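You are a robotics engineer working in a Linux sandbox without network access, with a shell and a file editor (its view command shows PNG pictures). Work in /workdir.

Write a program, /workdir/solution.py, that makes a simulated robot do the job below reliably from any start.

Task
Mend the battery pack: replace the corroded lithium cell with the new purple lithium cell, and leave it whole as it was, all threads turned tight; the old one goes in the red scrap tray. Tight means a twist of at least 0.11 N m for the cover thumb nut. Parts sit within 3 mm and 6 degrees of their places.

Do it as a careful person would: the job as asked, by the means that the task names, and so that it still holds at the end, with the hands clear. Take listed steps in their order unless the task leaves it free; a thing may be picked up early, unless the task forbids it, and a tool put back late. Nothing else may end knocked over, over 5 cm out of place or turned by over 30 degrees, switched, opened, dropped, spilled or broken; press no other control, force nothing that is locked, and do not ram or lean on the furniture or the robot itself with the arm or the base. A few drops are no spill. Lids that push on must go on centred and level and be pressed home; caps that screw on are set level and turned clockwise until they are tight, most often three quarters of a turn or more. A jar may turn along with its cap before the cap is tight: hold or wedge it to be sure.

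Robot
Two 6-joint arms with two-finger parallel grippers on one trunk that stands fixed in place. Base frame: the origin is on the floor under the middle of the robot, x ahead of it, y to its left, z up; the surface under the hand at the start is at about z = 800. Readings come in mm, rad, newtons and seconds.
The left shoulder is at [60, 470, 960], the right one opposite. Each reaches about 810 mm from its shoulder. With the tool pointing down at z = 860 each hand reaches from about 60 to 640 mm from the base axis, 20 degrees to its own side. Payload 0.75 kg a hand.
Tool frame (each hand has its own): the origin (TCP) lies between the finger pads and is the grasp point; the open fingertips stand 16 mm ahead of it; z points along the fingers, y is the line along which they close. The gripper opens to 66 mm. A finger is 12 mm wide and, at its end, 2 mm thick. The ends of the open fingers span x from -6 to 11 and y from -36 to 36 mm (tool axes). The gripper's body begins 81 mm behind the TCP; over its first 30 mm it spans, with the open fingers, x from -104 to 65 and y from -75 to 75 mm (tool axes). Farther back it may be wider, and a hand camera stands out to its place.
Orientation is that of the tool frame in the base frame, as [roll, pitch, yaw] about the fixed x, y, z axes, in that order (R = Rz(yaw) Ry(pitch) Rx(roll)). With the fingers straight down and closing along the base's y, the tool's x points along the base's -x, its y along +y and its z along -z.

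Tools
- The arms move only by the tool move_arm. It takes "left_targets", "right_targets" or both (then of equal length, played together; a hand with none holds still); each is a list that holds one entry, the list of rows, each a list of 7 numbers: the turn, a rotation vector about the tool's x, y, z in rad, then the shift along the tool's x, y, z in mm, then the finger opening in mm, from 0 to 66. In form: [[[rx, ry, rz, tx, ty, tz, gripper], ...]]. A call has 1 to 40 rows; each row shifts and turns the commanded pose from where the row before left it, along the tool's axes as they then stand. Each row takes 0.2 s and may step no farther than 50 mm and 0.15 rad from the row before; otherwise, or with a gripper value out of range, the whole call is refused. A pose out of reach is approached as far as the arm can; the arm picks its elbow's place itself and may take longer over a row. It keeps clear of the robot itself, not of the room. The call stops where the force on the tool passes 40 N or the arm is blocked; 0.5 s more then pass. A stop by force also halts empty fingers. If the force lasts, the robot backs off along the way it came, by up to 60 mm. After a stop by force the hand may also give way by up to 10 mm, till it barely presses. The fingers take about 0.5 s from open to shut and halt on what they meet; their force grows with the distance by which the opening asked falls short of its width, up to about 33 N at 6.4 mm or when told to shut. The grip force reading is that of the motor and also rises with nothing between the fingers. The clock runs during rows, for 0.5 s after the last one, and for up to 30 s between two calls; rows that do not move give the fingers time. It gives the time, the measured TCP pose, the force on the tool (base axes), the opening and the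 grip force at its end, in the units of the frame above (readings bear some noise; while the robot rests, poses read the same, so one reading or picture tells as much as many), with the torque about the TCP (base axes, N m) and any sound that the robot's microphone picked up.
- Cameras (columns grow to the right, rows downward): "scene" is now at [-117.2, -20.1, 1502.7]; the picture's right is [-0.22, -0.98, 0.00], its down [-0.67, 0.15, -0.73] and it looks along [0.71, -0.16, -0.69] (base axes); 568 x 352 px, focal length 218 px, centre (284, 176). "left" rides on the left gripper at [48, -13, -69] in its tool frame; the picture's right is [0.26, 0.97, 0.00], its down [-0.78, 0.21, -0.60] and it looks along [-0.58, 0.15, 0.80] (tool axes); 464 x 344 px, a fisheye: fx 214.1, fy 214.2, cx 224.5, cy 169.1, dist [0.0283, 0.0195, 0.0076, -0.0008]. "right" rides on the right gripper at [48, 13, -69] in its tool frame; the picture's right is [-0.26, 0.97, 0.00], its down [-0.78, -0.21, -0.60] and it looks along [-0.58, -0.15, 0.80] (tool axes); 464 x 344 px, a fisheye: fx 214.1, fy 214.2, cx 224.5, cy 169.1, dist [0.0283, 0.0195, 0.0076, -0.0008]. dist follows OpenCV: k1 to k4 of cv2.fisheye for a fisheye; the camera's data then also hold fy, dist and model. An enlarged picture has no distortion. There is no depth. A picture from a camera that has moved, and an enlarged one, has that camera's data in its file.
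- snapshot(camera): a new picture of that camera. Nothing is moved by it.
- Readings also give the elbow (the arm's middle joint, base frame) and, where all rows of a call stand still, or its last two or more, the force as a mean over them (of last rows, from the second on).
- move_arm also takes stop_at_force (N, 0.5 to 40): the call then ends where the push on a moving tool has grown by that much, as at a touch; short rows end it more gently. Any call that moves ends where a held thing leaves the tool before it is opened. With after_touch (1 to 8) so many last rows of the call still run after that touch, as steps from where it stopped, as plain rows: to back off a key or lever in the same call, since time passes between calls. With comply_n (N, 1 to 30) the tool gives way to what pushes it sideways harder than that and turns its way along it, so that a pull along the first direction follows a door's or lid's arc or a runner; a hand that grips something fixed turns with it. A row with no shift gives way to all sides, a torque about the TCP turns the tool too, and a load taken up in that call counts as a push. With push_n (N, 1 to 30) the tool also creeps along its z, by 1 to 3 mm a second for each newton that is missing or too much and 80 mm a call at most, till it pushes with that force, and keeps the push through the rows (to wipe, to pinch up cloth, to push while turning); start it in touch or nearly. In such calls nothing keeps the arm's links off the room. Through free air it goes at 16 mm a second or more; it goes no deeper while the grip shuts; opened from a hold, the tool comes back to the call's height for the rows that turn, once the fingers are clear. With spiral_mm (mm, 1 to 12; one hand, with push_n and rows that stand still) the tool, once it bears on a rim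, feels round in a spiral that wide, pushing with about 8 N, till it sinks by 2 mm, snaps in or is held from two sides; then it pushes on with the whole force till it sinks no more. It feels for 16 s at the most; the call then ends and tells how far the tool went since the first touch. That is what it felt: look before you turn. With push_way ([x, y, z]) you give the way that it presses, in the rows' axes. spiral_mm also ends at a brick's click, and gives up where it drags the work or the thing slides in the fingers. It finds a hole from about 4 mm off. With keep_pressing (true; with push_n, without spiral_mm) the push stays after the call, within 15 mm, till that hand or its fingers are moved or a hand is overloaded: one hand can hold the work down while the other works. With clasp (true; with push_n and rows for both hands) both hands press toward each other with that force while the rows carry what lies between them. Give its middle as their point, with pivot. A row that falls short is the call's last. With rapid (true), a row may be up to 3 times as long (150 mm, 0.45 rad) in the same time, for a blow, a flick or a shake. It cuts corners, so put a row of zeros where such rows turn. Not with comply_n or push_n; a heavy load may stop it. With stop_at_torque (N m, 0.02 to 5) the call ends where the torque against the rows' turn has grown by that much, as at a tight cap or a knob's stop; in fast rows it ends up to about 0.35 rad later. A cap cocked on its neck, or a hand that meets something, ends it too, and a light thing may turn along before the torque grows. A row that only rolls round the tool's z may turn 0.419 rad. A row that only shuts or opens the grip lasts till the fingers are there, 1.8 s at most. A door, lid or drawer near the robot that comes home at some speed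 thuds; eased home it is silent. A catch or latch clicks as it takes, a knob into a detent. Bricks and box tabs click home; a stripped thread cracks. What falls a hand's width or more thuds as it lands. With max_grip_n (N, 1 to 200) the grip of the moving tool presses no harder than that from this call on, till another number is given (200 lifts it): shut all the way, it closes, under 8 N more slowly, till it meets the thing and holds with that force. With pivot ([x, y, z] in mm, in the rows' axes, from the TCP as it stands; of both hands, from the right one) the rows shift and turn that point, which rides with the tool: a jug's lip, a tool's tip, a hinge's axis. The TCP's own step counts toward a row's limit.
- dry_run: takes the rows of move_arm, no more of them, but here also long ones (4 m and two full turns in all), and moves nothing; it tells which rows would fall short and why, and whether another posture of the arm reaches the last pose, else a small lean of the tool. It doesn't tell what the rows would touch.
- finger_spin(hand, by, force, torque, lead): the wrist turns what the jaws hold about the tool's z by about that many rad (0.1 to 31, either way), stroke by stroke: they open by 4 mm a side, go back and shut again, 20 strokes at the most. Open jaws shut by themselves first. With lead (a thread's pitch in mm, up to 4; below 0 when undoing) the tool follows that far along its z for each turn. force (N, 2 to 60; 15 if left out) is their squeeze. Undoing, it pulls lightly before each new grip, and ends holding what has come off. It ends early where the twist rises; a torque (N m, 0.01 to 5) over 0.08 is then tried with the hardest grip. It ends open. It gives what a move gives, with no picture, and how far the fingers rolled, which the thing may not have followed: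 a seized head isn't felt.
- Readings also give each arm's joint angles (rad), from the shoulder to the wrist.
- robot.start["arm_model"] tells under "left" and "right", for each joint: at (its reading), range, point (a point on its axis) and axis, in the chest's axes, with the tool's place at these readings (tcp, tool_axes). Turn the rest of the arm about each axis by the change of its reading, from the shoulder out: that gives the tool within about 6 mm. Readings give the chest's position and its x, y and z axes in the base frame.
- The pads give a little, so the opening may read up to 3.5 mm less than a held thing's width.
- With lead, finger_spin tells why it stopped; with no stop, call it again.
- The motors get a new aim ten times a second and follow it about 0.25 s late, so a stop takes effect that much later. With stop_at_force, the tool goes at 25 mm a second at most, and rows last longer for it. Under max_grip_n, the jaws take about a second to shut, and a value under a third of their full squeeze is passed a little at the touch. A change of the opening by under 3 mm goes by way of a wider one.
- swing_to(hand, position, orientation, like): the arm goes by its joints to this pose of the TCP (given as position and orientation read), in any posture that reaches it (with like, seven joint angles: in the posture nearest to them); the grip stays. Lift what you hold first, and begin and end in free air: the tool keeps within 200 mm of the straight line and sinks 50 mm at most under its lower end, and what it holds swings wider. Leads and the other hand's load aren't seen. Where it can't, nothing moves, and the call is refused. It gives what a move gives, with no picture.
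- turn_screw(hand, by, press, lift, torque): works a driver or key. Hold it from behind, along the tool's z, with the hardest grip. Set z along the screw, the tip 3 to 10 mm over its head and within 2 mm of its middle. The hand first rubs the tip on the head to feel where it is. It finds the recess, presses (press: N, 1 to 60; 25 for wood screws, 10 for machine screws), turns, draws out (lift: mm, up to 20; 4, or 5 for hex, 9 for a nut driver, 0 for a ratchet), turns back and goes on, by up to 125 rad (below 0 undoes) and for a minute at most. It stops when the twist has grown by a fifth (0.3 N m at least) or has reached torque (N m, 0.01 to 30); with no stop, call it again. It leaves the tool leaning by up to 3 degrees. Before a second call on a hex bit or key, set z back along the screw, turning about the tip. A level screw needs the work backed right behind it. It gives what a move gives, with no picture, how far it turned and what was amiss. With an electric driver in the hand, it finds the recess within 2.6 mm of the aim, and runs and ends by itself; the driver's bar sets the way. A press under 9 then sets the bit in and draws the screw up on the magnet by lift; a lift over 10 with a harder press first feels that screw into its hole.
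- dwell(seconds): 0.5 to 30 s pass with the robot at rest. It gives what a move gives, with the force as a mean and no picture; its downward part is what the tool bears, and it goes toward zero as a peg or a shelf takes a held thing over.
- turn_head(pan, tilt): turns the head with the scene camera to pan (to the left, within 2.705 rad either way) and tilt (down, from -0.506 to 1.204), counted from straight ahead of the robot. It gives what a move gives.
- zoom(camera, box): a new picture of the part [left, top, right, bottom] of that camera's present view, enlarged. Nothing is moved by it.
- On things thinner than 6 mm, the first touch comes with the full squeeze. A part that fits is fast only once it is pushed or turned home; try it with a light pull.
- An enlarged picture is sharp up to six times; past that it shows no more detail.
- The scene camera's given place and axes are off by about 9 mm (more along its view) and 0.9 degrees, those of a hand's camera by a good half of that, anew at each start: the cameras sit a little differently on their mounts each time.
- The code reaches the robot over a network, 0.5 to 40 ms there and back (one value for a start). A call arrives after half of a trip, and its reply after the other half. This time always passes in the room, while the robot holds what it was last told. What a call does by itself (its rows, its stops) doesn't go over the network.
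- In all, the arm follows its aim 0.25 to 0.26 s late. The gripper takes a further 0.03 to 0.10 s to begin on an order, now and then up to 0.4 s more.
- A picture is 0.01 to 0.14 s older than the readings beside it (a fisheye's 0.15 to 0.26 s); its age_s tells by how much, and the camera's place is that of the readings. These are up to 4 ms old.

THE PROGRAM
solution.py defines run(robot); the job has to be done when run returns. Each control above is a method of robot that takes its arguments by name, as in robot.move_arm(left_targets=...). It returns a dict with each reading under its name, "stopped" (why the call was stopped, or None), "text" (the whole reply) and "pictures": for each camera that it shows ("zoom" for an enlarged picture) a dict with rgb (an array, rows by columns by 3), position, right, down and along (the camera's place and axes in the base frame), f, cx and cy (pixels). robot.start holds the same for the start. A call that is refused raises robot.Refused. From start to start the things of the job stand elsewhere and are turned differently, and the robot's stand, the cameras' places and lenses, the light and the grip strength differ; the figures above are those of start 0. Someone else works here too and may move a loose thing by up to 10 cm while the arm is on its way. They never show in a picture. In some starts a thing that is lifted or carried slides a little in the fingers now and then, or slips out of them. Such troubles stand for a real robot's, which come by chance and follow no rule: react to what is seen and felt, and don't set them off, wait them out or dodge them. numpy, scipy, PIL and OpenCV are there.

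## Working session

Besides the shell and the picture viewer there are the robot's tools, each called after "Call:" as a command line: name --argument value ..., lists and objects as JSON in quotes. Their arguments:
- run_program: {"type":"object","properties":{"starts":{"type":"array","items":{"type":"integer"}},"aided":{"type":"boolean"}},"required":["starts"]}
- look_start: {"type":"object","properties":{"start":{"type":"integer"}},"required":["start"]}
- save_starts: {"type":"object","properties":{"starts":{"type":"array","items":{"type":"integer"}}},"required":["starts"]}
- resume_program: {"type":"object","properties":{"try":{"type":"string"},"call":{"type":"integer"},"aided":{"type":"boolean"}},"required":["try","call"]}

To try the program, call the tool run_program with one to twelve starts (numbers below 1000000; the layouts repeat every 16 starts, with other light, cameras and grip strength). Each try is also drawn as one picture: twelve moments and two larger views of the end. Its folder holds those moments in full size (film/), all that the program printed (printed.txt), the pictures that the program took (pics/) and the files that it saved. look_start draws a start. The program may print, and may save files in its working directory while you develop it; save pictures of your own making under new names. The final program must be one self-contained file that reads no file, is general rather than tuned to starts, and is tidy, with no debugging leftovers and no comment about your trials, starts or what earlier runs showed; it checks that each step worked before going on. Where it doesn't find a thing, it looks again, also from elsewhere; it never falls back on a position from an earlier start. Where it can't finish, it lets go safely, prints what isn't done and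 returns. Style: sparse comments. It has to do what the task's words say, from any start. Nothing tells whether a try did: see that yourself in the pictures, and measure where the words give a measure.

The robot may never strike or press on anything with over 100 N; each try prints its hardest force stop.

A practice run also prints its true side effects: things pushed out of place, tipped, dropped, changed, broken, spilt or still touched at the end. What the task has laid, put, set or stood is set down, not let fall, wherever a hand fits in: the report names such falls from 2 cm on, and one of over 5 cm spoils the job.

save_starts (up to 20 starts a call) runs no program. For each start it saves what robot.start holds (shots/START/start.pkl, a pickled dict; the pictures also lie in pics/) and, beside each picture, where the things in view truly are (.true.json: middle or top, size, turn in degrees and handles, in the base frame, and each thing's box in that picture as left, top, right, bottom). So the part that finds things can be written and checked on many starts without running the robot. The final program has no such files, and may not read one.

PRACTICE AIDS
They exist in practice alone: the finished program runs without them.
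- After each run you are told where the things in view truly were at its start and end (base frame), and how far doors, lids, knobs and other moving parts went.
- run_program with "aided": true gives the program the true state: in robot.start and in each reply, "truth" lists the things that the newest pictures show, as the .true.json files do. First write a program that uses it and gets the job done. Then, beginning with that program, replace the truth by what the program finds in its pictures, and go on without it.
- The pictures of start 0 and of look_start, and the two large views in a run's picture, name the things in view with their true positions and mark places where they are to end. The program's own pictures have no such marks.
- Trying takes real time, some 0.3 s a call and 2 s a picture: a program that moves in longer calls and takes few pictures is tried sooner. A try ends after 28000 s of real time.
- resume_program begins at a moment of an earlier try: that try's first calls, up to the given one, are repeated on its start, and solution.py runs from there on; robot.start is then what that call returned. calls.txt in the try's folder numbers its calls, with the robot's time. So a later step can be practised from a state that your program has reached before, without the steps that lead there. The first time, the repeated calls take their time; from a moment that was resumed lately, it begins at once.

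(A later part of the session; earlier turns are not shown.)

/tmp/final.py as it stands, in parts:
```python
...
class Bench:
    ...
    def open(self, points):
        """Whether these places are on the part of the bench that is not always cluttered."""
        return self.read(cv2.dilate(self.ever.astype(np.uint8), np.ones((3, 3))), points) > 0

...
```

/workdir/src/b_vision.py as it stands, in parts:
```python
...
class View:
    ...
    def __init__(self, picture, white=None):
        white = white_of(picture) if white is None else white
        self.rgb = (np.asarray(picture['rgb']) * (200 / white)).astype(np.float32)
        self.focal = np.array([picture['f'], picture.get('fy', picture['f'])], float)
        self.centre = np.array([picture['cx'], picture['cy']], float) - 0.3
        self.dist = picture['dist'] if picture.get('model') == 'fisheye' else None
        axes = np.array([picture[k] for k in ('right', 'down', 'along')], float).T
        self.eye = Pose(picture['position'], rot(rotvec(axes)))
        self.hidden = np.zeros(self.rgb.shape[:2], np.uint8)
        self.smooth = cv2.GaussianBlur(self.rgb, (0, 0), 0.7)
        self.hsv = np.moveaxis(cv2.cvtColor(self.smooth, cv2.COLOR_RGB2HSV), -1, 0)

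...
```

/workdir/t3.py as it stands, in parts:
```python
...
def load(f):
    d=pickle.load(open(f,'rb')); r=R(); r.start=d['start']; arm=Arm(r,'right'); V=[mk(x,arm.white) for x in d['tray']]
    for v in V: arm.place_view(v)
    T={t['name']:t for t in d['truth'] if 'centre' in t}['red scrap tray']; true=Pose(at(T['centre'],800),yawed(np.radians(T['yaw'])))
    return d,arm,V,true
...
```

Call:
run_program --starts '[96,97,98,99,100,102,103,104,105,110,111,117]'

```text
start 96: the program ran to its end; ended at 1247 s after 1135 calls; force stops 0; side effects: none; picture: runs/060_start96/film.png
truly, at the start (base frame, mm): battery case middle [356.0, 79.0, 849.0], turned -86.0 degrees; purple lithium cell middle [330.0, -83.0, 832.0], turned 130.0 degrees; orange battery cover middle [356.0, 79.0, 865.0], turned -86.0 degrees; cover thumb nut middle [353.0, 125.0, 894.0], turned -86.0 degrees; cover thumb nut middle [360.0, 32.0, 894.0], turned -86.0 degrees; red scrap tray top [421.0, -153.0, 804.0], turned -9.0 degrees; red scrap tray middle [421.0, -153.0, 812.0], turned -9.0 degrees; purple spare board middle [495.0, 295.0, 804.0], turned -113.0 degrees; steel parts dish middle [570.0, -100.0, 821.0], turned -90.0 degrees; pliers middle [581.0, 229.0, 807.0], turned 2.0 degrees; silver rechargeable cell middle [540.0, 330.0, 807.0], turned 169.0 degrees; blue rechargeable cell middle [570.0, 330.0, 807.0], turned 174.0 degrees; parts scale middle [610.0, 130.0, 809.0], turned -90.0 degrees
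truly, at the end (base frame, mm): battery case middle [358.0, 77.0, 849.0], turned -87.0 degrees; orange battery cover middle [358.0, 77.0, 865.0], turned -87.0 degrees; cover thumb nut middle [355.0, 124.0, 894.0], turned 29.0 degrees; cover thumb nut middle [360.0, 30.0, 894.0], turned 120.0 degrees; corroded lithium cell middle [421.0, -151.0, 836.0], turned -89.0 degrees; red scrap tray top [421.0, -153.0, 804.0], turned -9.0 degrees; purple spare board middle [495.0, 295.0, 804.0], turned -113.0 degrees; wing nut middle [508.0, 535.0, 807.0], turned -50.0 degrees; silver rechargeable cell middle [540.0, 330.0, 807.0], turned 169.0 degrees; red scrap tray middle [421.0, -153.0, 812.0], turned -9.0 degrees; circuit board with a cold joint middle [550.0, 470.0, 806.0], turned -84.0 degrees; blue rechargeable cell middle [570.0, 330.0, 807.0], turned 174.0 degrees; brass wool tip cleaner middle [560.0, 585.0, 814.0], turned -90.0 degrees; green rechargeable cell middle [600.0, 330.0, 807.0], turned -180.0 degrees
truly, parts that move: parts scale tare button slides from 0 (shut) to 2 (open) mm: -0 at the start, -0 to -0 on the way, -0 at the end; top drawer unit drawer slides from 0 (shut) to 455 (open) mm: 0 at the start, 0 to 0 on the way, 0 at the end
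done

start 97: the program ran to its end; ended at 1344 s after 1242 calls; force stops 0; side effects: none; picture: runs/060_start97/film.png
truly, at the start (base frame, mm): battery case middle [414.0, 64.0, 849.0], turned -45.0 degrees; purple lithium cell middle [510.0, -42.0, 832.0], turned 21.0 degrees; orange battery cover middle [414.0, 64.0, 865.0], turned -45.0 degrees; cover thumb nut middle [381.0, 97.0, 894.0], turned -45.0 degrees; cover thumb nut middle [447.0, 30.0, 894.0], turned -45.0 degrees; red scrap tray top [410.0, -65.0, 804.0], turned -90.0 degrees; red scrap tray middle [410.0, -65.0, 812.0], turned -90.0 degrees; purple spare board middle [595.0, 395.0, 804.0], turned -113.0 degrees
truly, at the end (base frame, mm): battery case middle [411.0, 68.0, 849.0], turned -46.0 degrees; orange battery cover middle [412.0, 68.0, 865.0], turned -46.0 degrees; cover thumb nut middle [379.0, 102.0, 894.0], turned 101.0 degrees; cover thumb nut middle [444.0, 34.0, 894.0], turned -83.0 degrees; corroded lithium cell middle [406.0, -65.0, 836.0], turned -43.0 degrees; red scrap tray top [410.0, -65.0, 804.0], turned -90.0 degrees; purple spare board middle [595.0, 395.0, 804.0], turned -113.0 degrees
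truly, parts that move: parts scale tare button slides from 0 (shut) to 2 (open) mm: -0 at the start, -0 to -0 on the way, -0 at the end; top drawer unit drawer slides from 0 (shut) to 455 (open) mm: 0 at the start, 0 to 0 on the way, 0 at the end; charger spring contact slides from 0 (shut) to 4 (open) mm: -0 at the start, -0 to -0 on the way, -0 at the end
done

start 98: the program ran to its end; ended at 1255 s after 1102 calls; force stops 0; side effects: none; picture: runs/060_start98/film.png
truly, at the start (base frame, mm): battery case middle [417.0, 147.0, 849.0], turned -126.0 degrees; purple lithium cell middle [450.0, 44.0, 832.0], turned -66.0 degrees; orange battery cover middle [417.0, 147.0, 865.0], turned -126.0 degrees; cover thumb nut middle [445.0, 185.0, 894.0], turned -126.0 degrees; cover thumb nut middle [390.0, 109.0, 894.0], turned -126.0 degrees; red scrap tray top [410.0, -65.0, 804.0], turned -90.0 degrees; red scrap tray middle [410.0, -65.0, 812.0], turned -90.0 degrees; steel parts dish middle [670.0, 0.0, 821.0], turned -90.0 degrees; purple spare board middle [595.0, 395.0, 804.0], turned -113.0 degrees
truly, at the end (base frame, mm): battery case middle [413.0, 152.0, 849.0], turned -137.0 degrees; blue contact board middle [413.0, 152.0, 878.0], turned -136.0 degrees; orange battery cover middle [415.0, 152.0, 865.0], turned -137.0 degrees; cover thumb nut middle [448.0, 184.0, 894.0], turned -142.0 degrees; cover thumb nut middle [379.0, 120.0, 894.0], turned 151.0 degrees; corroded lithium cell middle [412.0, -65.0, 836.0], turned -69.0 degrees; red scrap tray top [411.0, -66.0, 804.0], turned -90.0 degrees; purple spare board middle [595.0, 395.0, 804.0], turned -113.0 degrees; red scrap tray middle [411.0, -66.0, 812.0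], turned -90.0 degrees
truly, parts that move: parts scale tare button slides from 0 (shut) to 2 (open) mm: -0 at the start, -0 to -0 on the way, -0 at the end; top drawer unit drawer slides from 0 (shut) to 455 (open) mm: 0 at the start, 0 to 0 on the way, 0 at the end
done

start 99: the program ran to its end; ended at 1353 s after 1246 calls; force stops 0; side effects: none; picture: runs/060_start99/film.png
truly, at the start (base frame, mm): battery case middle [480.0, 101.0, 849.0], turned -71.0 degrees; purple lithium cell middle [485.0, -22.0, 832.0], turned 144.0 degrees; orange battery cover middle [480.0, 101.0, 865.0], turned -71.0 degrees; cover thumb nut middle [465.0, 145.0, 894.0], turned -71.0 degrees; cover thumb nut middle [494.0, 56.0, 894.0], turned -71.0 degrees; red scrap tray top [348.0, -66.0, 804.0], turned 34.0 degrees; red scrap tray middle [348.0, -66.0, 812.0], turned 34.0 degrees; steel parts dish middle [620.0, -50.0, 821.0], turned -90.0 degrees; parts scale tare button middle [574.0, 125.0, 819.0], slid to -0.0 (shut 0.0, open 2.0); purple spare board middle [545.0, 345.0, 804.0], turned -113.0 degrees; pliers middle [631.0, 279.0, 807.0], turned 2.0 degrees; parts scale middle [660.0, 180.0, 809.0], turned -90.0 degrees
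truly, at the end (base frame, mm): battery case middle [480.0, 101.0, 849.0], turned -72.0 degrees; orange battery cover middle [480.0, 100.0, 865.0], turned -72.0 degrees; cover thumb nut middle [465.0, 145.0, 894.0], turned -11.0 degrees; cover thumb nut middle [494.0, 56.0, 894.0], turned -98.0 degrees; corroded lithium cell middle [350.0, -69.0, 836.0], turned -65.0 degrees; red scrap tray top [348.0, -66.0, 804.0], turned 34.0 degrees; purple spare board middle [545.0, 345.0, 804.0], turned -113.0 degrees; silver rechargeable cell middle [590.0, 380.0, 807.0], turned 169.0 degrees; red scrap tray middle [348.0, -66.0, 812.0], turned 34.0 degrees; wing nut middle [558.0, 585.0, 807.0], turned -50.0 degrees; circuit board with a cold joint middle [600.0, 520.0, 806.0], turned -84.0 degrees; blue rechargeable cell middle [620.0, 380.0, 807.0], turned 174.0 degrees
truly, parts that move: parts scale tare button slides from 0 (shut) to 2 (open) mm: -0 at the start, -0 to -0 on the way, -0 at the end; charger spring contact slides from 0 (shut) to 4 (open) mm: -0 at the start, -0 to -0 on the way, -0 at the end; top drawer unit drawer slides from 0 (shut) to 455 (open) mm: 0 at the start, 0 to 0 on the way, 0 at the end; fume fan switch turns from -10 (shut) to 10 (open) degrees: -10 at the start, -10 to -10 on the way, -10 at the end
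putting back the cover: the cover was not where the hand could take it
done

start 100: the program ran to its end; ended at 1331 s after 1183 calls; force stops 0; side effects: none; picture: runs/060_start100/film.png
truly, at the start (base frame, mm): battery case middle [419.0, -77.0, 849.0], turned -99.0 degrees; purple lithium cell middle [388.0, -175.0, 832.0], turned -150.0 degrees; orange battery cover middle [419.0, -77.0, 865.0], turned -99.0 degrees; cover thumb nut middle [426.0, -31.0, 894.0], turned -99.0 degrees; cover thumb nut middle [412.0, -124.0, 894.0], turned -99.0 degrees; red scrap tray top [310.0, -165.0, 804.0], turned -90.0 degrees; parts scale tare button middle [524.0, 75.0, 819.0], slid to -0.0 (shut 0.0, open 2.0); red scrap tray middle [310.0, -165.0, 812.0], turned -90.0 degrees; steel parts dish middle [570.0, -100.0, 821.0], turned -90.0 degrees; parts scale middle [610.0, 130.0, 809.0], turned -90.0 degrees; pliers middle [581.0, 229.0, 807.0], turned 2.0 degrees; purple spare board middle [495.0, 295.0, 804.0], turned -113.0 degrees; silver rechargeable cell middle [540.0, 330.0, 807.0], turned 169.0 degrees; blue rechargeable cell middle [570.0, 330.0, 807.0], turned 174.0 degrees; green rechargeable cell middle [600.0, 330.0, 807.0], turned -180.0 degrees
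truly, at the end (base frame, mm): battery case middle [417.0, -78.0, 849.0], turned -97.0 degrees; blue contact board middle [417.0, -79.0, 878.0], turned -97.0 degrees; orange battery cover middle [417.0, -78.0, 865.0], turned -97.0 degrees; cover thumb nut middle [423.0, -31.0, 894.0], turned 24.0 degrees; cover thumb nut middle [412.0, -125.0, 894.0], turned -123.0 degrees; corroded lithium cell middle [311.0, -165.0, 836.0], turned -74.0 degrees; red scrap tray top [310.0, -165.0, 804.0], turned -90.0 degrees; red scrap tray middle [310.0, -165.0, 812.0], turned -90.0 degrees; purple spare board middle [495.0, 295.0, 804.0], turned -113.0 degrees; wing nut middle [508.0, 535.0, 807.0], turned -50.0 degrees; large washer middle [503.0, 575.0, 801.0], turned -10.0 degrees; silver rechargeable cell middle [540.0, 330.0, 807.0], turned 169.0 degrees; circuit board with a cold joint middle [550.0, 470.0, 806.0], turned -84.0 degrees; blue rechargeable cell middle [570.0, 330.0, 807.0], turned 174.0 degrees; brass wool tip cleaner middle [560.0, 585.0, 814.0], turned -90.0 degrees; green rechargeable cell middle [600.0, 330.0, 807.0], turned -180.0 degrees
truly, parts that move: parts scale tare button slides from 0 (shut) to 2 (open) mm: -0 at the start, -0 to -0 on the way, -0 at the end
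done

start 102: the program ran to its end; ended at 1300 s after 1162 calls; force stops 0; side effects: none; picture: runs/060_start102/film.png
truly, at the start (base frame, mm): battery case middle [291.0, 28.0, 849.0], turned -80.0 degrees; purple lithium cell middle [389.0, -114.0, 832.0], turned 85.0 degrees; orange battery cover middle [291.0, 28.0, 865.0], turned -80.0 degrees; cover thumb nut middle [283.0, 75.0, 894.0], turned -80.0 degrees; cover thumb nut middle [299.0, -18.0, 894.0], turned -80.0 degrees; red scrap tray top [292.0, -115.0, 804.0], turned -21.0 degrees; red scrap tray middle [292.0, -115.0, 812.0], turned -21.0 degrees; steel parts dish middle [570.0, -100.0, 821.0], turned -90.0 degrees; parts scale tare button middle [524.0, 75.0, 819.0], slid to -0.0 (shut 0.0, open 2.0); purple spare board middle [495.0, 295.0, 804.0], turned -113.0 degrees; pliers middle [581.0, 229.0, 807.0], turned 2.0 degrees; parts scale middle [610.0, 130.0, 809.0], turned -90.0 degrees; silver rechargeable cell middle [540.0, 330.0, 807.0], turned 169.0 degrees
truly, at the end (base frame, mm): battery case middle [291.0, 29.0, 849.0], turned -80.0 degrees; orange battery cover middle [291.0, 30.0, 865.0], turned -80.0 degrees; cover thumb nut middle [283.0, 76.0, 894.0], turned 81.0 degrees; cover thumb nut middle [299.0, -17.0, 894.0], turned -122.0 degrees; corroded lithium cell middle [291.0, -117.0, 836.0], turned -46.0 degrees; red scrap tray top [292.0, -116.0, 804.0], turned -21.0 degrees; purple spare board middle [495.0, 295.0, 804.0], turned -113.0 degrees; red scrap tray middle [292.0, -116.0, 812.0], turned -21.0 degrees; wing nut middle [508.0, 535.0, 807.0], turned -50.0 degrees; silver rechargeable cell middle [540.0, 330.0, 807.0], turned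 169.0 degrees; circuit board with a cold joint middle [550.0, 470.0, 806.0], turned -84.0 degrees; blue rechargeable cell middle [570.0, 330.0, 807.0], turned 174.0 degrees; green rechargeable cell middle [600.0, 330.0, 807.0], turned -180.0 degrees; brass wool tip cleaner middle [560.0, 585.0, 814.0], turned -90.0 degrees; flux pen middle [604.0, 387.0, 807.0], turned -97.0 degrees; pliers middle [581.0, 229.0, 807.0], turned 2.0 degrees
truly, parts that move: parts scale tare button slides from 0 (shut) to 2 (open) mm: -0 at the start, -0 to -0 on the way, -0 at the end
done

start 103: the program ran to its end; ended at 1387 s after 1236 calls; force stops 0; side effects: none; picture: runs/060_start103/film.png
truly, at the start (base frame, mm): battery case middle [289.0, 10.0, 849.0], turned -80.0 degrees; purple lithium cell middle [441.0, -70.0, 832.0], turned 52.0 degrees; orange battery cover middle [289.0, 10.0, 865.0], turned -80.0 degrees; cover thumb nut middle [281.0, 56.0, 894.0], turned -80.0 degrees; cover thumb nut middle [297.0, -36.0, 894.0], turned -80.0 degrees; red scrap tray top [414.0, -226.0, 804.0], turned 24.0 degrees; red scrap tray middle [414.0, -226.0, 812.0], turned 24.0 degrees; parts scale tare button middle [524.0, -25.0, 819.0], slid to -0.0 (shut 0.0, open 2.0); purple spare board middle [495.0, 195.0, 804.0], turned -113.0 degrees; steel parts dish middle [570.0, -200.0, 821.0], turned -90.0 degrees; silver rechargeable cell middle [540.0, 230.0, 807.0], turned 169.0 degrees; pliers middle [581.0, 129.0, 807.0], turned 2.0 degrees; blue rechargeable cell middle [570.0, 230.0, 807.0], turned 174.0 degrees
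truly, at the end (base frame, mm): battery case middle [287.0, 10.0, 849.0], turned -82.0 degrees; orange battery cover middle [287.0, 10.0, 865.0], turned -82.0 degrees; cover thumb nut middle [280.0, 57.0, 894.0], turned 103.0 degrees; cover thumb nut middle [294.0, -36.0, 894.0], turned -124.0 degrees; corroded lithium cell middle [413.0, -221.0, 836.0], turned -53.0 degrees; red scrap tray top [414.0, -226.0, 804.0], turned 24.0 degrees; red scrap tray middle [414.0, -226.0, 812.0], turned 24.0 degrees; wing nut middle [508.0, 435.0, 807.0], turned -50.0 degrees; large nut middle [488.0, 510.0, 803.0], turned -90.0 degrees; large washer middle [503.0, 475.0, 801.0], turned -10.0 degrees; circuit board with a cold joint middle [550.0, 370.0, 806.0], turned -84.0 degrees; brass wool tip cleaner middle [560.0, 485.0, 814.0], turned -90.0 degrees; purple spare board middle [495.0, 195.0, 804.0], turned -113.0 degrees; silver rechargeable cell middle [540.0, 230.0, 807.0], turned 169.0 degrees; blue rechargeable cell middle [570.0, 230.0, 807.0], turned 174.0 degrees; steel parts dish middle [570.0, -200.0, 821.0], turned -90.0 degrees
truly, parts that move: parts scale tare button slides from 0 (shut) to 2 (open) mm: -0 at the start, -0 to -0 on the way, -0 at the end; charger spring contact slides from 0 (shut) to 4 (open) mm: -0 at the start, -0 to -0 on the way, -0 at the end
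putting back the cover: the cover is not where it was
tightening thumb nut 2: the pack is not where it was
done

start 104: the program ran to its end; ended at 1403 s after 1298 calls; force stops 0; side effects: none; picture: runs/060_start104/film.png
truly, at the start (base frame, mm): battery case middle [369.0, 48.0, 849.0], turned -110.0 degrees; purple lithium cell middle [462.0, 64.0, 832.0], turned 10.0 degrees; orange battery cover middle [369.0, 48.0, 865.0], turned -110.0 degrees; cover thumb nut middle [384.0, 92.0, 894.0], turned -110.0 degrees; cover thumb nut middle [353.0, 3.0, 894.0], turned -110.0 degrees; red scrap tray top [310.0, -165.0, 804.0], turned -90.0 degrees; red scrap tray middle [310.0, -165.0, 812.0], turned -90.0 degrees; purple spare board middle [495.0, 295.0, 804.0], turned -113.0 degrees; pliers middle [581.0, 229.0, 807.0], turned 2.0 degrees; silver rechargeable cell middle [540.0, 330.0, 807.0], turned 169.0 degrees; steel parts dish middle [570.0, -100.0, 821.0], turned -90.0 degrees; blue rechargeable cell middle [570.0, 330.0, 807.0], turned 174.0 degrees; parts scale middle [610.0, 130.0, 809.0], turned -90.0 degrees; green rechargeable cell middle [600.0, 330.0, 807.0], turned -180.0 degrees; flux pen middle [604.0, 387.0, 807.0], turned -97.0 degrees; circuit board with a cold joint middle [550.0, 470.0, 806.0], turned -84.0 degrees
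truly, at the end (base frame, mm): battery case middle [370.0, 48.0, 849.0], turned -111.0 degrees; orange battery cover middle [369.0, 47.0, 865.0], turned -111.0 degrees; cover thumb nut middle [386.0, 92.0, 894.0], turned -26.0 degrees; cover thumb nut middle [353.0, 4.0, 894.0], turned 178.0 degrees; corroded lithium cell middle [311.0, -163.0, 836.0], turned -89.0 degrees; red scrap tray top [310.0, -165.0, 804.0], turned -90.0 degrees; red scrap tray middle [310.0, -165.0, 812.0], turned -90.0 degrees; purple spare board middle [495.0, 295.0, 804.0], turned -113.0 degrees; wing nut middle [508.0, 535.0, 807.0], turned -50.0 degrees; silver rechargeable cell middle [540.0, 330.0, 807.0], turned 169.0 degrees; large washer middle [503.0, 575.0, 801.0], turned -10.0 degrees; circuit board with a cold joint middle [550.0, 470.0, 806.0], turned -84.0 degrees; blue rechargeable cell middle [570.0, 330.0, 807.0], turned 174.0 degrees
truly, parts that move: parts scale tare button slides from 0 (shut) to 2 (open) mm: -0 at the start, -0 to -0 on the way, -0 at the end; charger spring contact slides from 0 (shut) to 4 (open) mm: -0 at the start, -0 to -0 on the way, -0 at the end; top drawer unit drawer slides from 0 (shut) to 455 (open) mm: 0 at the start, 0 to 0 on the way, 0 at the end
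tightening thumb nut 1: the pack is not where it was
done

start 105: the program ran to its end; ended at 1279 s after 1160 calls; force stops 0; side effects: none; picture: runs/060_start105/film.png
truly, at the start (base frame, mm): battery case middle [318.0, 51.0, 849.0], turned -57.0 degrees; purple lithium cell middle [383.0, -41.0, 832.0], turned 142.0 degrees; orange battery cover middle [318.0, 51.0, 865.0], turned -57.0 degrees; cover thumb nut middle [292.0, 91.0, 894.0], turned -57.0 degrees; cover thumb nut middle [343.0, 12.0, 894.0], turned -57.0 degrees; red scrap tray top [362.0, -148.0, 804.0], turned 91.0 degrees; red scrap tray middle [362.0, -148.0, 812.0], turned 91.0 degrees; parts scale tare button middle [524.0, 75.0, 819.0], slid to -0.0 (shut 0.0, open 2.0); steel parts dish middle [570.0, -100.0, 821.0], turned -90.0 degrees; purple spare board middle [495.0, 295.0, 804.0], turned -113.0 degrees; pliers middle [581.0, 229.0, 807.0], turned 2.0 degrees; silver rechargeable cell middle [540.0, 330.0, 807.0], turned 169.0 degrees; parts scale middle [610.0, 130.0, 809.0], turned -90.0 degrees
truly, at the end (base frame, mm): battery case middle [315.0, 52.0, 849.0], turned -58.0 degrees; orange battery cover middle [316.0, 52.0, 865.0], turned -58.0 degrees; cover thumb nut middle [291.0, 93.0, 894.0], turned 93.0 degrees; cover thumb nut middle [340.0, 12.0, 894.0], turned -66.0 degrees; corroded lithium cell middle [362.0, -148.0, 836.0], turned -92.0 degrees; red scrap tray top [362.0, -148.0, 804.0], turned 91.0 degrees; red scrap tray middle [362.0, -148.0, 812.0], turned 91.0 degrees; purple spare board middle [495.0, 295.0, 804.0], turned -113.0 degrees; wing nut middle [508.0, 535.0, 807.0], turned -50.0 degrees; silver rechargeable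 cell middle [540.0, 330.0, 807.0], turned 169.0 degrees; circuit board with a cold joint middle [550.0, 470.0, 806.0], turned -84.0 degrees; large washer middle [503.0, 575.0, 801.0], turned -10.0 degrees; blue rechargeable cell middle [570.0, 330.0, 807.0], turned 174.0 degrees; brass wool tip cleaner middle [560.0, 585.0, 814.0], turned -90.0 degrees; green rechargeable cell middle [600.0, 330.0, 807.0], turned 180.0 degrees; flux pen middle [604.0, 387.0, 807.0], turned -97.0 degrees
truly, parts that move: parts scale tare button slides from 0 (shut) to 2 (open) mm: -0 at the start, -0 to -0 on the way, -0 at the end; top drawer unit drawer slides from 0 (shut) to 455 (open) mm: 0 at the start, 0 to 0 on the way, 0 at the end; charger spring contact slides from 0 (shut) to 4 (open) mm: -0 at the start, -0 to -0 on the way, -0 at the end
done

start 110: the program ran to its end; ended at 1321 s after 1166 calls; force stops 0; side effects: none; picture: runs/060_start110/film.png
truly, at the start (base frame, mm): battery case middle [429.0, -8.0, 849.0], turned -88.0 degrees; purple lithium cell middle [344.0, -122.0, 832.0], turned 130.0 degrees; orange battery cover middle [429.0, -8.0, 865.0], turned -88.0 degrees; cover thumb nut middle [427.0, 39.0, 894.0], turned -88.0 degrees; red scrap tray top [433.0, -183.0, 804.0], turned 15.0 degrees; red scrap tray middle [433.0, -183.0, 812.0], turned 15.0 degrees; parts scale tare button middle [574.0, 25.0, 819.0], slid to -0.0 (shut 0.0, open 2.0); steel parts dish middle [620.0, -150.0, 821.0], turned -90.0 degrees; purple spare board middle [545.0, 245.0, 804.0], turned -113.0 degrees; pliers middle [631.0, 178.0, 807.0], turned 2.0 degrees; silver rechargeable cell middle [590.0, 280.0, 807.0], turned 169.0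 degrees; parts scale middle [660.0, 80.0, 809.0], turned -90.0 degrees; blue rechargeable cell middle [620.0, 280.0, 807.0], turned 174.0 degrees; green rechargeable cell middle [650.0, 280.0, 807.0], turned 180.0 degrees
truly, at the end (base frame, mm): battery case middle [429.0, -8.0, 849.0], turned -89.0 degrees; orange battery cover middle [429.0, -9.0, 865.0], turned -89.0 degrees; cover thumb nut middle [428.0, 39.0, 894.0], turned 50.0 degrees; cover thumb nut middle [430.0, -55.0, 894.0], turned 74.0 degrees; corroded lithium cell middle [434.0, -183.0, 836.0], turned -94.0 degrees; red scrap tray top [433.0, -183.0, 804.0], turned 15.0 degrees; red scrap tray middle [433.0, -183.0, 812.0], turned 15.0 degrees; wing nut middle [558.0, 485.0, 807.0], turned -50.0 degrees; large nut middle [538.0, 560.0, 803.0], turned -90.0 degrees; large washer middle [553.0, 525.0, 801.0], turned -10.0 degrees; purple spare board middle [545.0, 245.0, 804.0], turned -113.0 degrees; circuit board with a cold joint middle [600.0, 420.0, 806.0], turned -84.0 degrees
truly, parts that move: parts scale tare button slides from 0 (shut) to 2 (open) mm: -0 at the start, -0 to -0 on the way, -0 at the end; charger spring contact slides from 0 (shut) to 4 (open) mm: -0 at the start, -0 to -0 on the way, -0 at the end; top drawer unit drawer slides from 0 (shut) to 455 (open) mm: 0 at the start, 0 to 0 on the way, 0 at the end
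done

start 111: the program ran to its end; ended at 1387 s after 1286 calls; force stops 0; side effects: none; picture: runs/060_start111/film.png
truly, at the start (base frame, mm): battery case middle [362.0, -10.0, 849.0], turned -35.0 degrees; purple lithium cell middle [455.0, -117.0, 832.0], turned -90.0 degrees; orange battery cover middle [362.0, -10.0, 865.0], turned -35.0 degrees; cover thumb nut middle [324.0, 17.0, 894.0], turned -35.0 degrees; cover thumb nut middle [400.0, -37.0, 894.0], turned -35.0 degrees; red scrap tray top [365.0, -145.0, 804.0], turned 58.0 degrees; red scrap tray middle [365.0, -145.0, 812.0], turned 58.0 degrees; steel parts dish middle [570.0, -150.0, 821.0], turned -90.0 degrees; parts scale tare button middle [524.0, 25.0, 819.0], slid to -0.0 (shut 0.0, open 2.0); purple spare board middle [495.0, 245.0, 804.0], turned -113.0 degrees; parts scale middle [610.0, 80.0, 809.0], turned -90.0 degrees; pliers middle [581.0, 179.0, 807.0], turned 2.0 degrees; sponge middle [740.0, -190.0, 816.0]; silver rechargeable cell middle [540.0, 280.0, 807.0], turned 169.0 degrees
truly, at the end (base frame, mm): battery case middle [360.0, -10.0, 849.0], turned -33.0 degrees; orange battery cover middle [360.0, -12.0, 865.0], turned -33.0 degrees; cover thumb nut middle [321.0, 16.0, 894.0], turned 123.0 degrees; cover thumb nut middle [399.0, -36.0, 894.0], turned -10.0 degrees; corroded lithium cell middle [364.0, -147.0, 836.0], turned -82.0 degrees; red scrap tray top [365.0, -146.0, 804.0], turned 58.0 degrees; red scrap tray middle [365.0, -146.0, 812.0], turned 58.0 degrees; wing nut middle [508.0, 485.0, 807.0], turned -50.0 degrees; large washer middle [503.0, 525.0, 801.0], turned -10.0 degrees; large nut middle [488.0, 560.0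, 803.0], turned -90.0 degrees; purple spare board middle [495.0, 245.0, 804.0], turned -113.0 degrees; circuit board with a cold joint middle [550.0, 420.0, 806.0], turned -84.0 degrees; silver rechargeable cell middle [540.0, 280.0, 807.0], turned 169.0 degrees; brass wool tip cleaner middle [560.0, 535.0, 814.0], turned -90.0 degrees; blue rechargeable cell middle [570.0, 280.0, 807.0], turned 174.0 degrees
truly, parts that move: parts scale tare button slides from 0 (shut) to 2 (open) mm: -0 at the start, -0 to -0 on the way, -0 at the end; top drawer unit drawer slides from 0 (shut) to 455 (open) mm: 0 at the start, 0 to 0 on the way, 0 at the end
done

start 117: the program ran to its end; ended at 1509 s after 1342 calls; force stops 0; side effects: none; picture: runs/060_start117/film.png
truly, at the start (base frame, mm): battery case middle [410.0, 46.0, 849.0], turned -123.0 degrees; purple lithium cell middle [432.0, -180.0, 832.0], turned -22.0 degrees; orange battery cover middle [410.0, 46.0, 865.0], turned -123.0 degrees; cover thumb nut middle [435.0, 85.0, 894.0], turned -123.0 degrees; cover thumb nut middle [384.0, 6.0, 894.0], turned -123.0 degrees; red scrap tray top [320.0, -90.0, 804.0], turned 86.0 degrees; red scrap tray middle [320.0, -90.0, 812.0], turned 86.0 degrees; purple spare board middle [495.0, 295.0, 804.0], turned -113.0 degrees; parts scale tare button middle [524.0, 75.0, 819.0], slid to -0.0 (shut 0.0, open 2.0); pliers middle [581.0, 229.0, 807.0], turned 2.0 degrees; steel parts dish middle [570.0, -100.0, 821.0], turned -90.0 degrees; silver rechargeable cell middle [540.0, 330.0, 807.0], turned 169.0 degrees; blue rechargeable cell middle [570.0, 330.0, 807.0], turned 174.0 degrees; parts scale middle [610.0, 130.0, 809.0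], turned -90.0 degrees; green rechargeable cell middle [600.0, 330.0, 807.0], turned 180.0 degrees; flux pen middle [604.0, 387.0, 807.0], turned -97.0 degrees
truly, at the end (base frame, mm): battery case middle [409.0, 45.0, 849.0], turned -123.0 degrees; orange battery cover middle [408.0, 45.0, 865.0], turned -123.0 degrees; cover thumb nut middle [434.0, 85.0, 894.0], turned 79.0 degrees; cover thumb nut middle [383.0, 6.0, 894.0], turned 133.0 degrees; corroded lithium cell middle [323.0, -93.0, 836.0], turned -62.0 degrees; red scrap tray top [321.0, -91.0, 804.0], turned 86.0 degrees; purple spare board middle [495.0, 295.0, 804.0], turned -113.0 degrees; wing nut middle [508.0, 535.0, 807.0], turned -50.0 degrees; silver rechargeable cell middle [540.0, 330.0, 807.0], turned 169.0 degrees; circuit board with a cold joint middle [550.0, 470.0, 806.0], turned -84.0 degrees; red scrap tray middle [321.0, -91.0, 812.0], turned 86.0 degrees; blue rechargeable cell middle [570.0, 330.0, 807.0], turned 174.0 degrees; brass wool tip cleaner middle [560.0, 585.0, 814.0], turned -90.0 degrees; green rechargeable cell middle [600.0, 330.0, 807.0], turned 180.0 degrees; flux pen middle [604.0, 387.0, 807.0], turned -97.0 degrees
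truly, parts that move: parts scale tare button slides from 0 (shut) to 2 (open) mm: -0 at the start, -0 to -0 on the way, -0 at the end
putting back the cover: the cover does not go home
putting back the cover: the cover was not where the hand could take it
done
```

View /workdir/runs/060_start117/film.png

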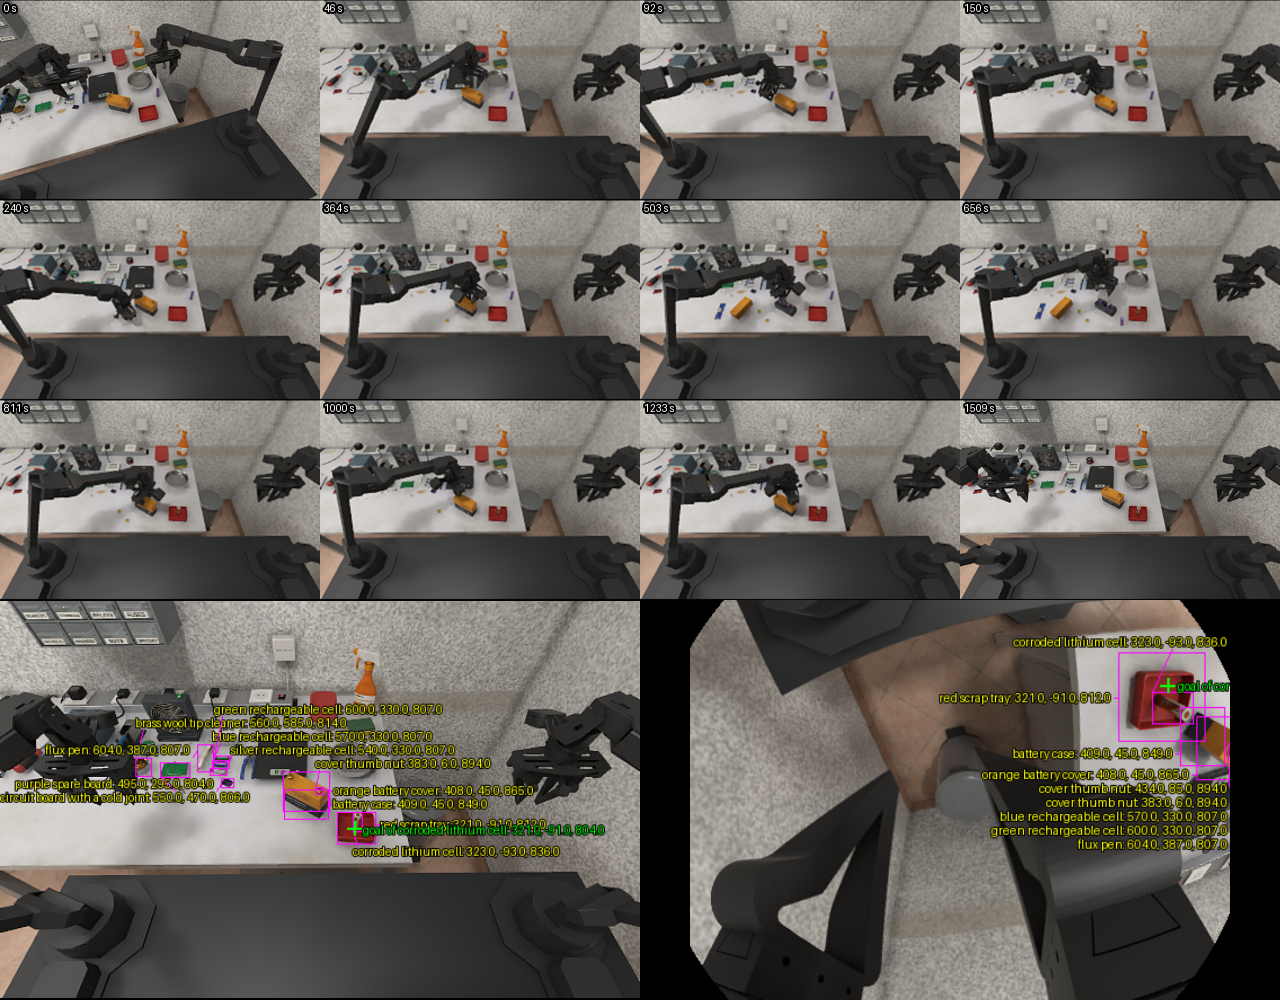

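```bash
cd /workdir; ls runs/060_start117 runs/060_start117/film; ls runs/060_start117/pics | wc -l; ls runs/060_start117/pics | head -8; for d in runs/060_*; do echo $d $(ls $d/pics/*.png | wc -l) $(cat $d/printed.txt | tr '\n' '|'); done; cmp solution.py old/final_060.py && echo same
```

```text
runs/060_start117:
calls.txt
film
film.png
pics
printed.txt
solution.py

runs/060_start117/film:
00_0s.png
01_46s.png
02_92s.png
03_150s.png
04_240s.png
05_364s.png
06_503s.png
07_656s.png
08_811s.png
09_1000s.png
10_1233s.png
11_1509s.png
372
000_left.json
000_left.png
000_right.json
000_right.png
000_scene.json
000_scene.png
009_scene.json
009_scene.png
runs/060_start100 158 done|
runs/060_start102 154 done|
runs/060_start103 180 putting back the cover: the cover is not where it was|tightening thumb nut 2: the pack is not where it was|done|
runs/060_start104 177 tightening thumb nut 1: the pack is not where it was|done|
runs/060_start105 155 done|
runs/060_start110 166 done|
runs/060_start111 169 done|
runs/060_start117 186 putting back the cover: the cover does not go home|putting back the cover: the cover was not where the hand could take it|done|
runs/060_start96 153 done|
runs/060_start97 159 done|
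runs/060_start98 140 done|
runs/060_start99 167 putting back the cover: the cover was not where the hand could take it|done|
same
```

```bash
cd /workdir && cat > /tmp/v.py <<'E'
import glob,cv2,numpy as np,json,sys
rows=[]
for s in (96,97,98,99,100,102,103,104,105,110,111,117):
    fs=[f for f in sorted(glob.glob('runs/060_start%d/pics/*.png'%s),key=lambda f:int(f.split('/')[-1].split('_')[0])) if 'scene' not in f and json.load(open(f[:-4]+'.json'))['position'][2]<1200]
    st=[]
    for f in fs:
        h=cv2.cvtColor(cv2.imread(f),cv2.COLOR_BGR2HSV).astype(float); H,S,V=h[...,0]*2,h[...,1]/255,h[...,2]
        st.append([((H>255)&(H<300)&(S>.25)&(V>50)).mean(),((H>205)&(H<240)&(S>.4)&(V>50)).mean(),((H>20)&(H<41)&(S>.5)&(V>60)).mean()])
    st=np.array(st)
    a=max(i for i in range(len(fs)) if st[i,0]>.012 and st[i,1]<.01 and st[i,2]<.02)
    b=max(i for i in range(len(fs)) if st[i,1]>.04 and st[i,2]<.05)
    t=[]
    for i in (a,b,len(fs)-1):
        im=cv2.imread(fs[i]); k=min(220/im.shape[1],190/im.shape[0]); im=cv2.resize(im,None,fx=k,fy=k,interpolation=cv2.INTER_AREA)
        c=np.zeros((190,220,3),np.uint8); c[:im.shape[0],:im.shape[1]]=im[:190,:220]
        cv2.putText(c,'%d %s'%(s,fs[i].split('/')[-1][:-4]),(2,12),0,.42,(0,255,255),1); t.append(c)
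    rows.append(np.hstack(t))
cv2.imwrite('/tmp/m.png',np.hstack([np.vstack(rows[:6]),np.vstack(rows[6:])]))
E
python3 /tmp/v.py
```

```text
(no output)
```

View /tmp/m.png

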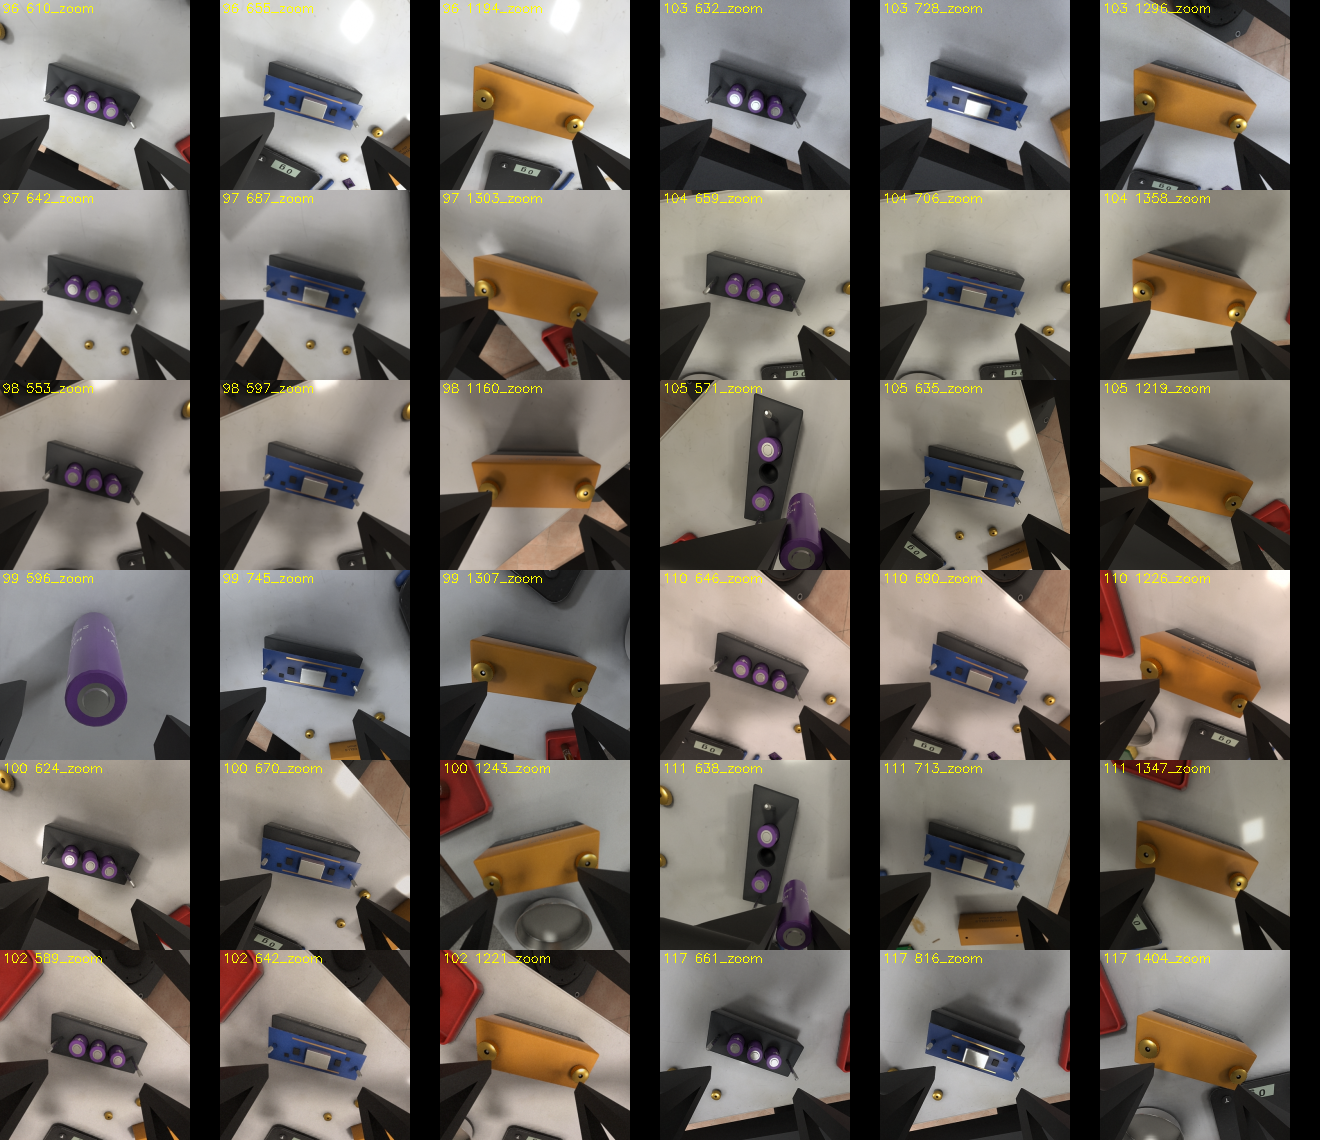

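```bash
cd /workdir && cat > /tmp/v2.py <<'E'
import glob,cv2,numpy as np,json
def rng(s,a,b,n=None):
    fs=[f for f in sorted(glob.glob('runs/060_start%d/pics/*.png'%s),key=lambda f:int(f.split('/')[-1].split('_')[0])) if a<=int(f.split('/')[-1].split('_')[0])<=b]
    return [(s,f) for f in fs[:n]]
L=rng(99,615,660,4)+rng(105,575,610,4)+rng(111,642,690,4)+rng(117,706,830,24)
t=[]
for s,f in L:
    im=cv2.imread(f); k=min(220/im.shape[1],190/im.shape[0]); im=cv2.resize(im,None,fx=k,fy=k,interpolation=cv2.INTER_AREA)
    c=np.zeros((190,220,3),np.uint8); c[:im.shape[0],:im.shape[1]]=im[:190,:220]
    cv2.putText(c,'%d %s'%(s,f.split('/')[-1][:-4]),(2,12),0,.42,(0,255,255),1); t.append(c)
t+=[t[0]*0]*(-len(t)%6)
cv2.imwrite('/tmp/m.png',np.vstack([np.hstack(t[i:i+6]) for i in range(0,len(t),6)]))
E
python3 /tmp/v2.py
```

```text
(no output)
```

View /tmp/m.png

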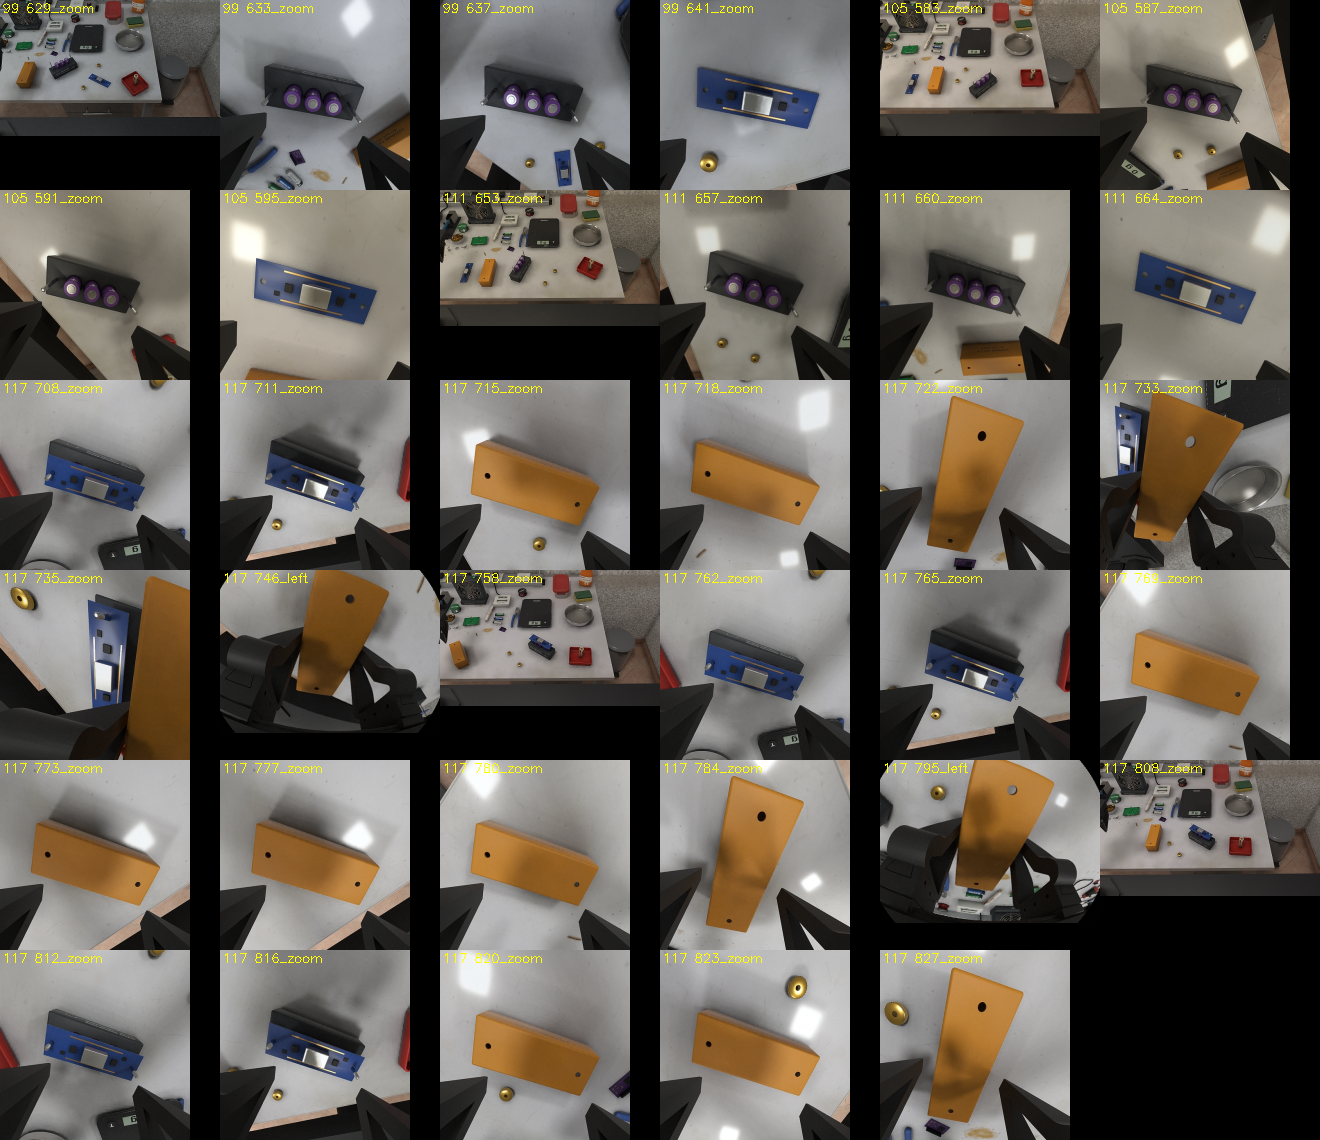

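```bash
cd /workdir && cat > /tmp/v3.py <<'E'
import glob,cv2,numpy as np,json
L=[]
for s,lo in ((103,660),(104,720)):
    fs=[f for f in sorted(glob.glob('runs/060_start%d/pics/*.png'%s),key=lambda f:int(f.split('/')[-1].split('_')[0])) if int(f.split('/')[-1].split('_')[0])>=lo]
    sc=[i for i,f in enumerate(fs) if json.load(open(f[:-4]+'.json'))['position'][2]>1400]
    print(s,[fs[i].split('/')[-1] for i in sc])
    L+=[(s,fs[i]) for i in sc]
t=[]
for s,f in L:
    im=cv2.imread(f); h,w=im.shape[:2]; im=im[h//4:h*7//8,w//8:w*7//8]; k=min(330/im.shape[1],190/im.shape[0]); im=cv2.resize(im,None,fx=k,fy=k,interpolation=cv2.INTER_AREA)
    c=np.zeros((190,330,3),np.uint8); c[:im.shape[0],:im.shape[1]]=im[:190,:330]
    cv2.putText(c,'%d %s'%(s,f.split('/')[-1][:-4]),(2,12),0,.42,(0,255,255),1); t.append(c)
t+=[t[0]*0]*(-len(t)%4)
cv2.imwrite('/tmp/m.png',np.vstack([np.hstack(t[i:i+4]) for i in range(0,len(t),4)]))
E
python3 /tmp/v3.py
```

```text
103 ['668_zoom.png', '686_zoom.png', '721_zoom.png', '768_zoom.png', '955_zoom.png', '1151_zoom.png', '1185_zoom.png', '1215_zoom.png', '1252_zoom.png', '1299_zoom.png']
104 ['747_zoom.png', '954_zoom.png', '1024_zoom.png', '1224_zoom.png', '1274_zoom.png', '1314_zoom.png', '1361_zoom.png']
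```

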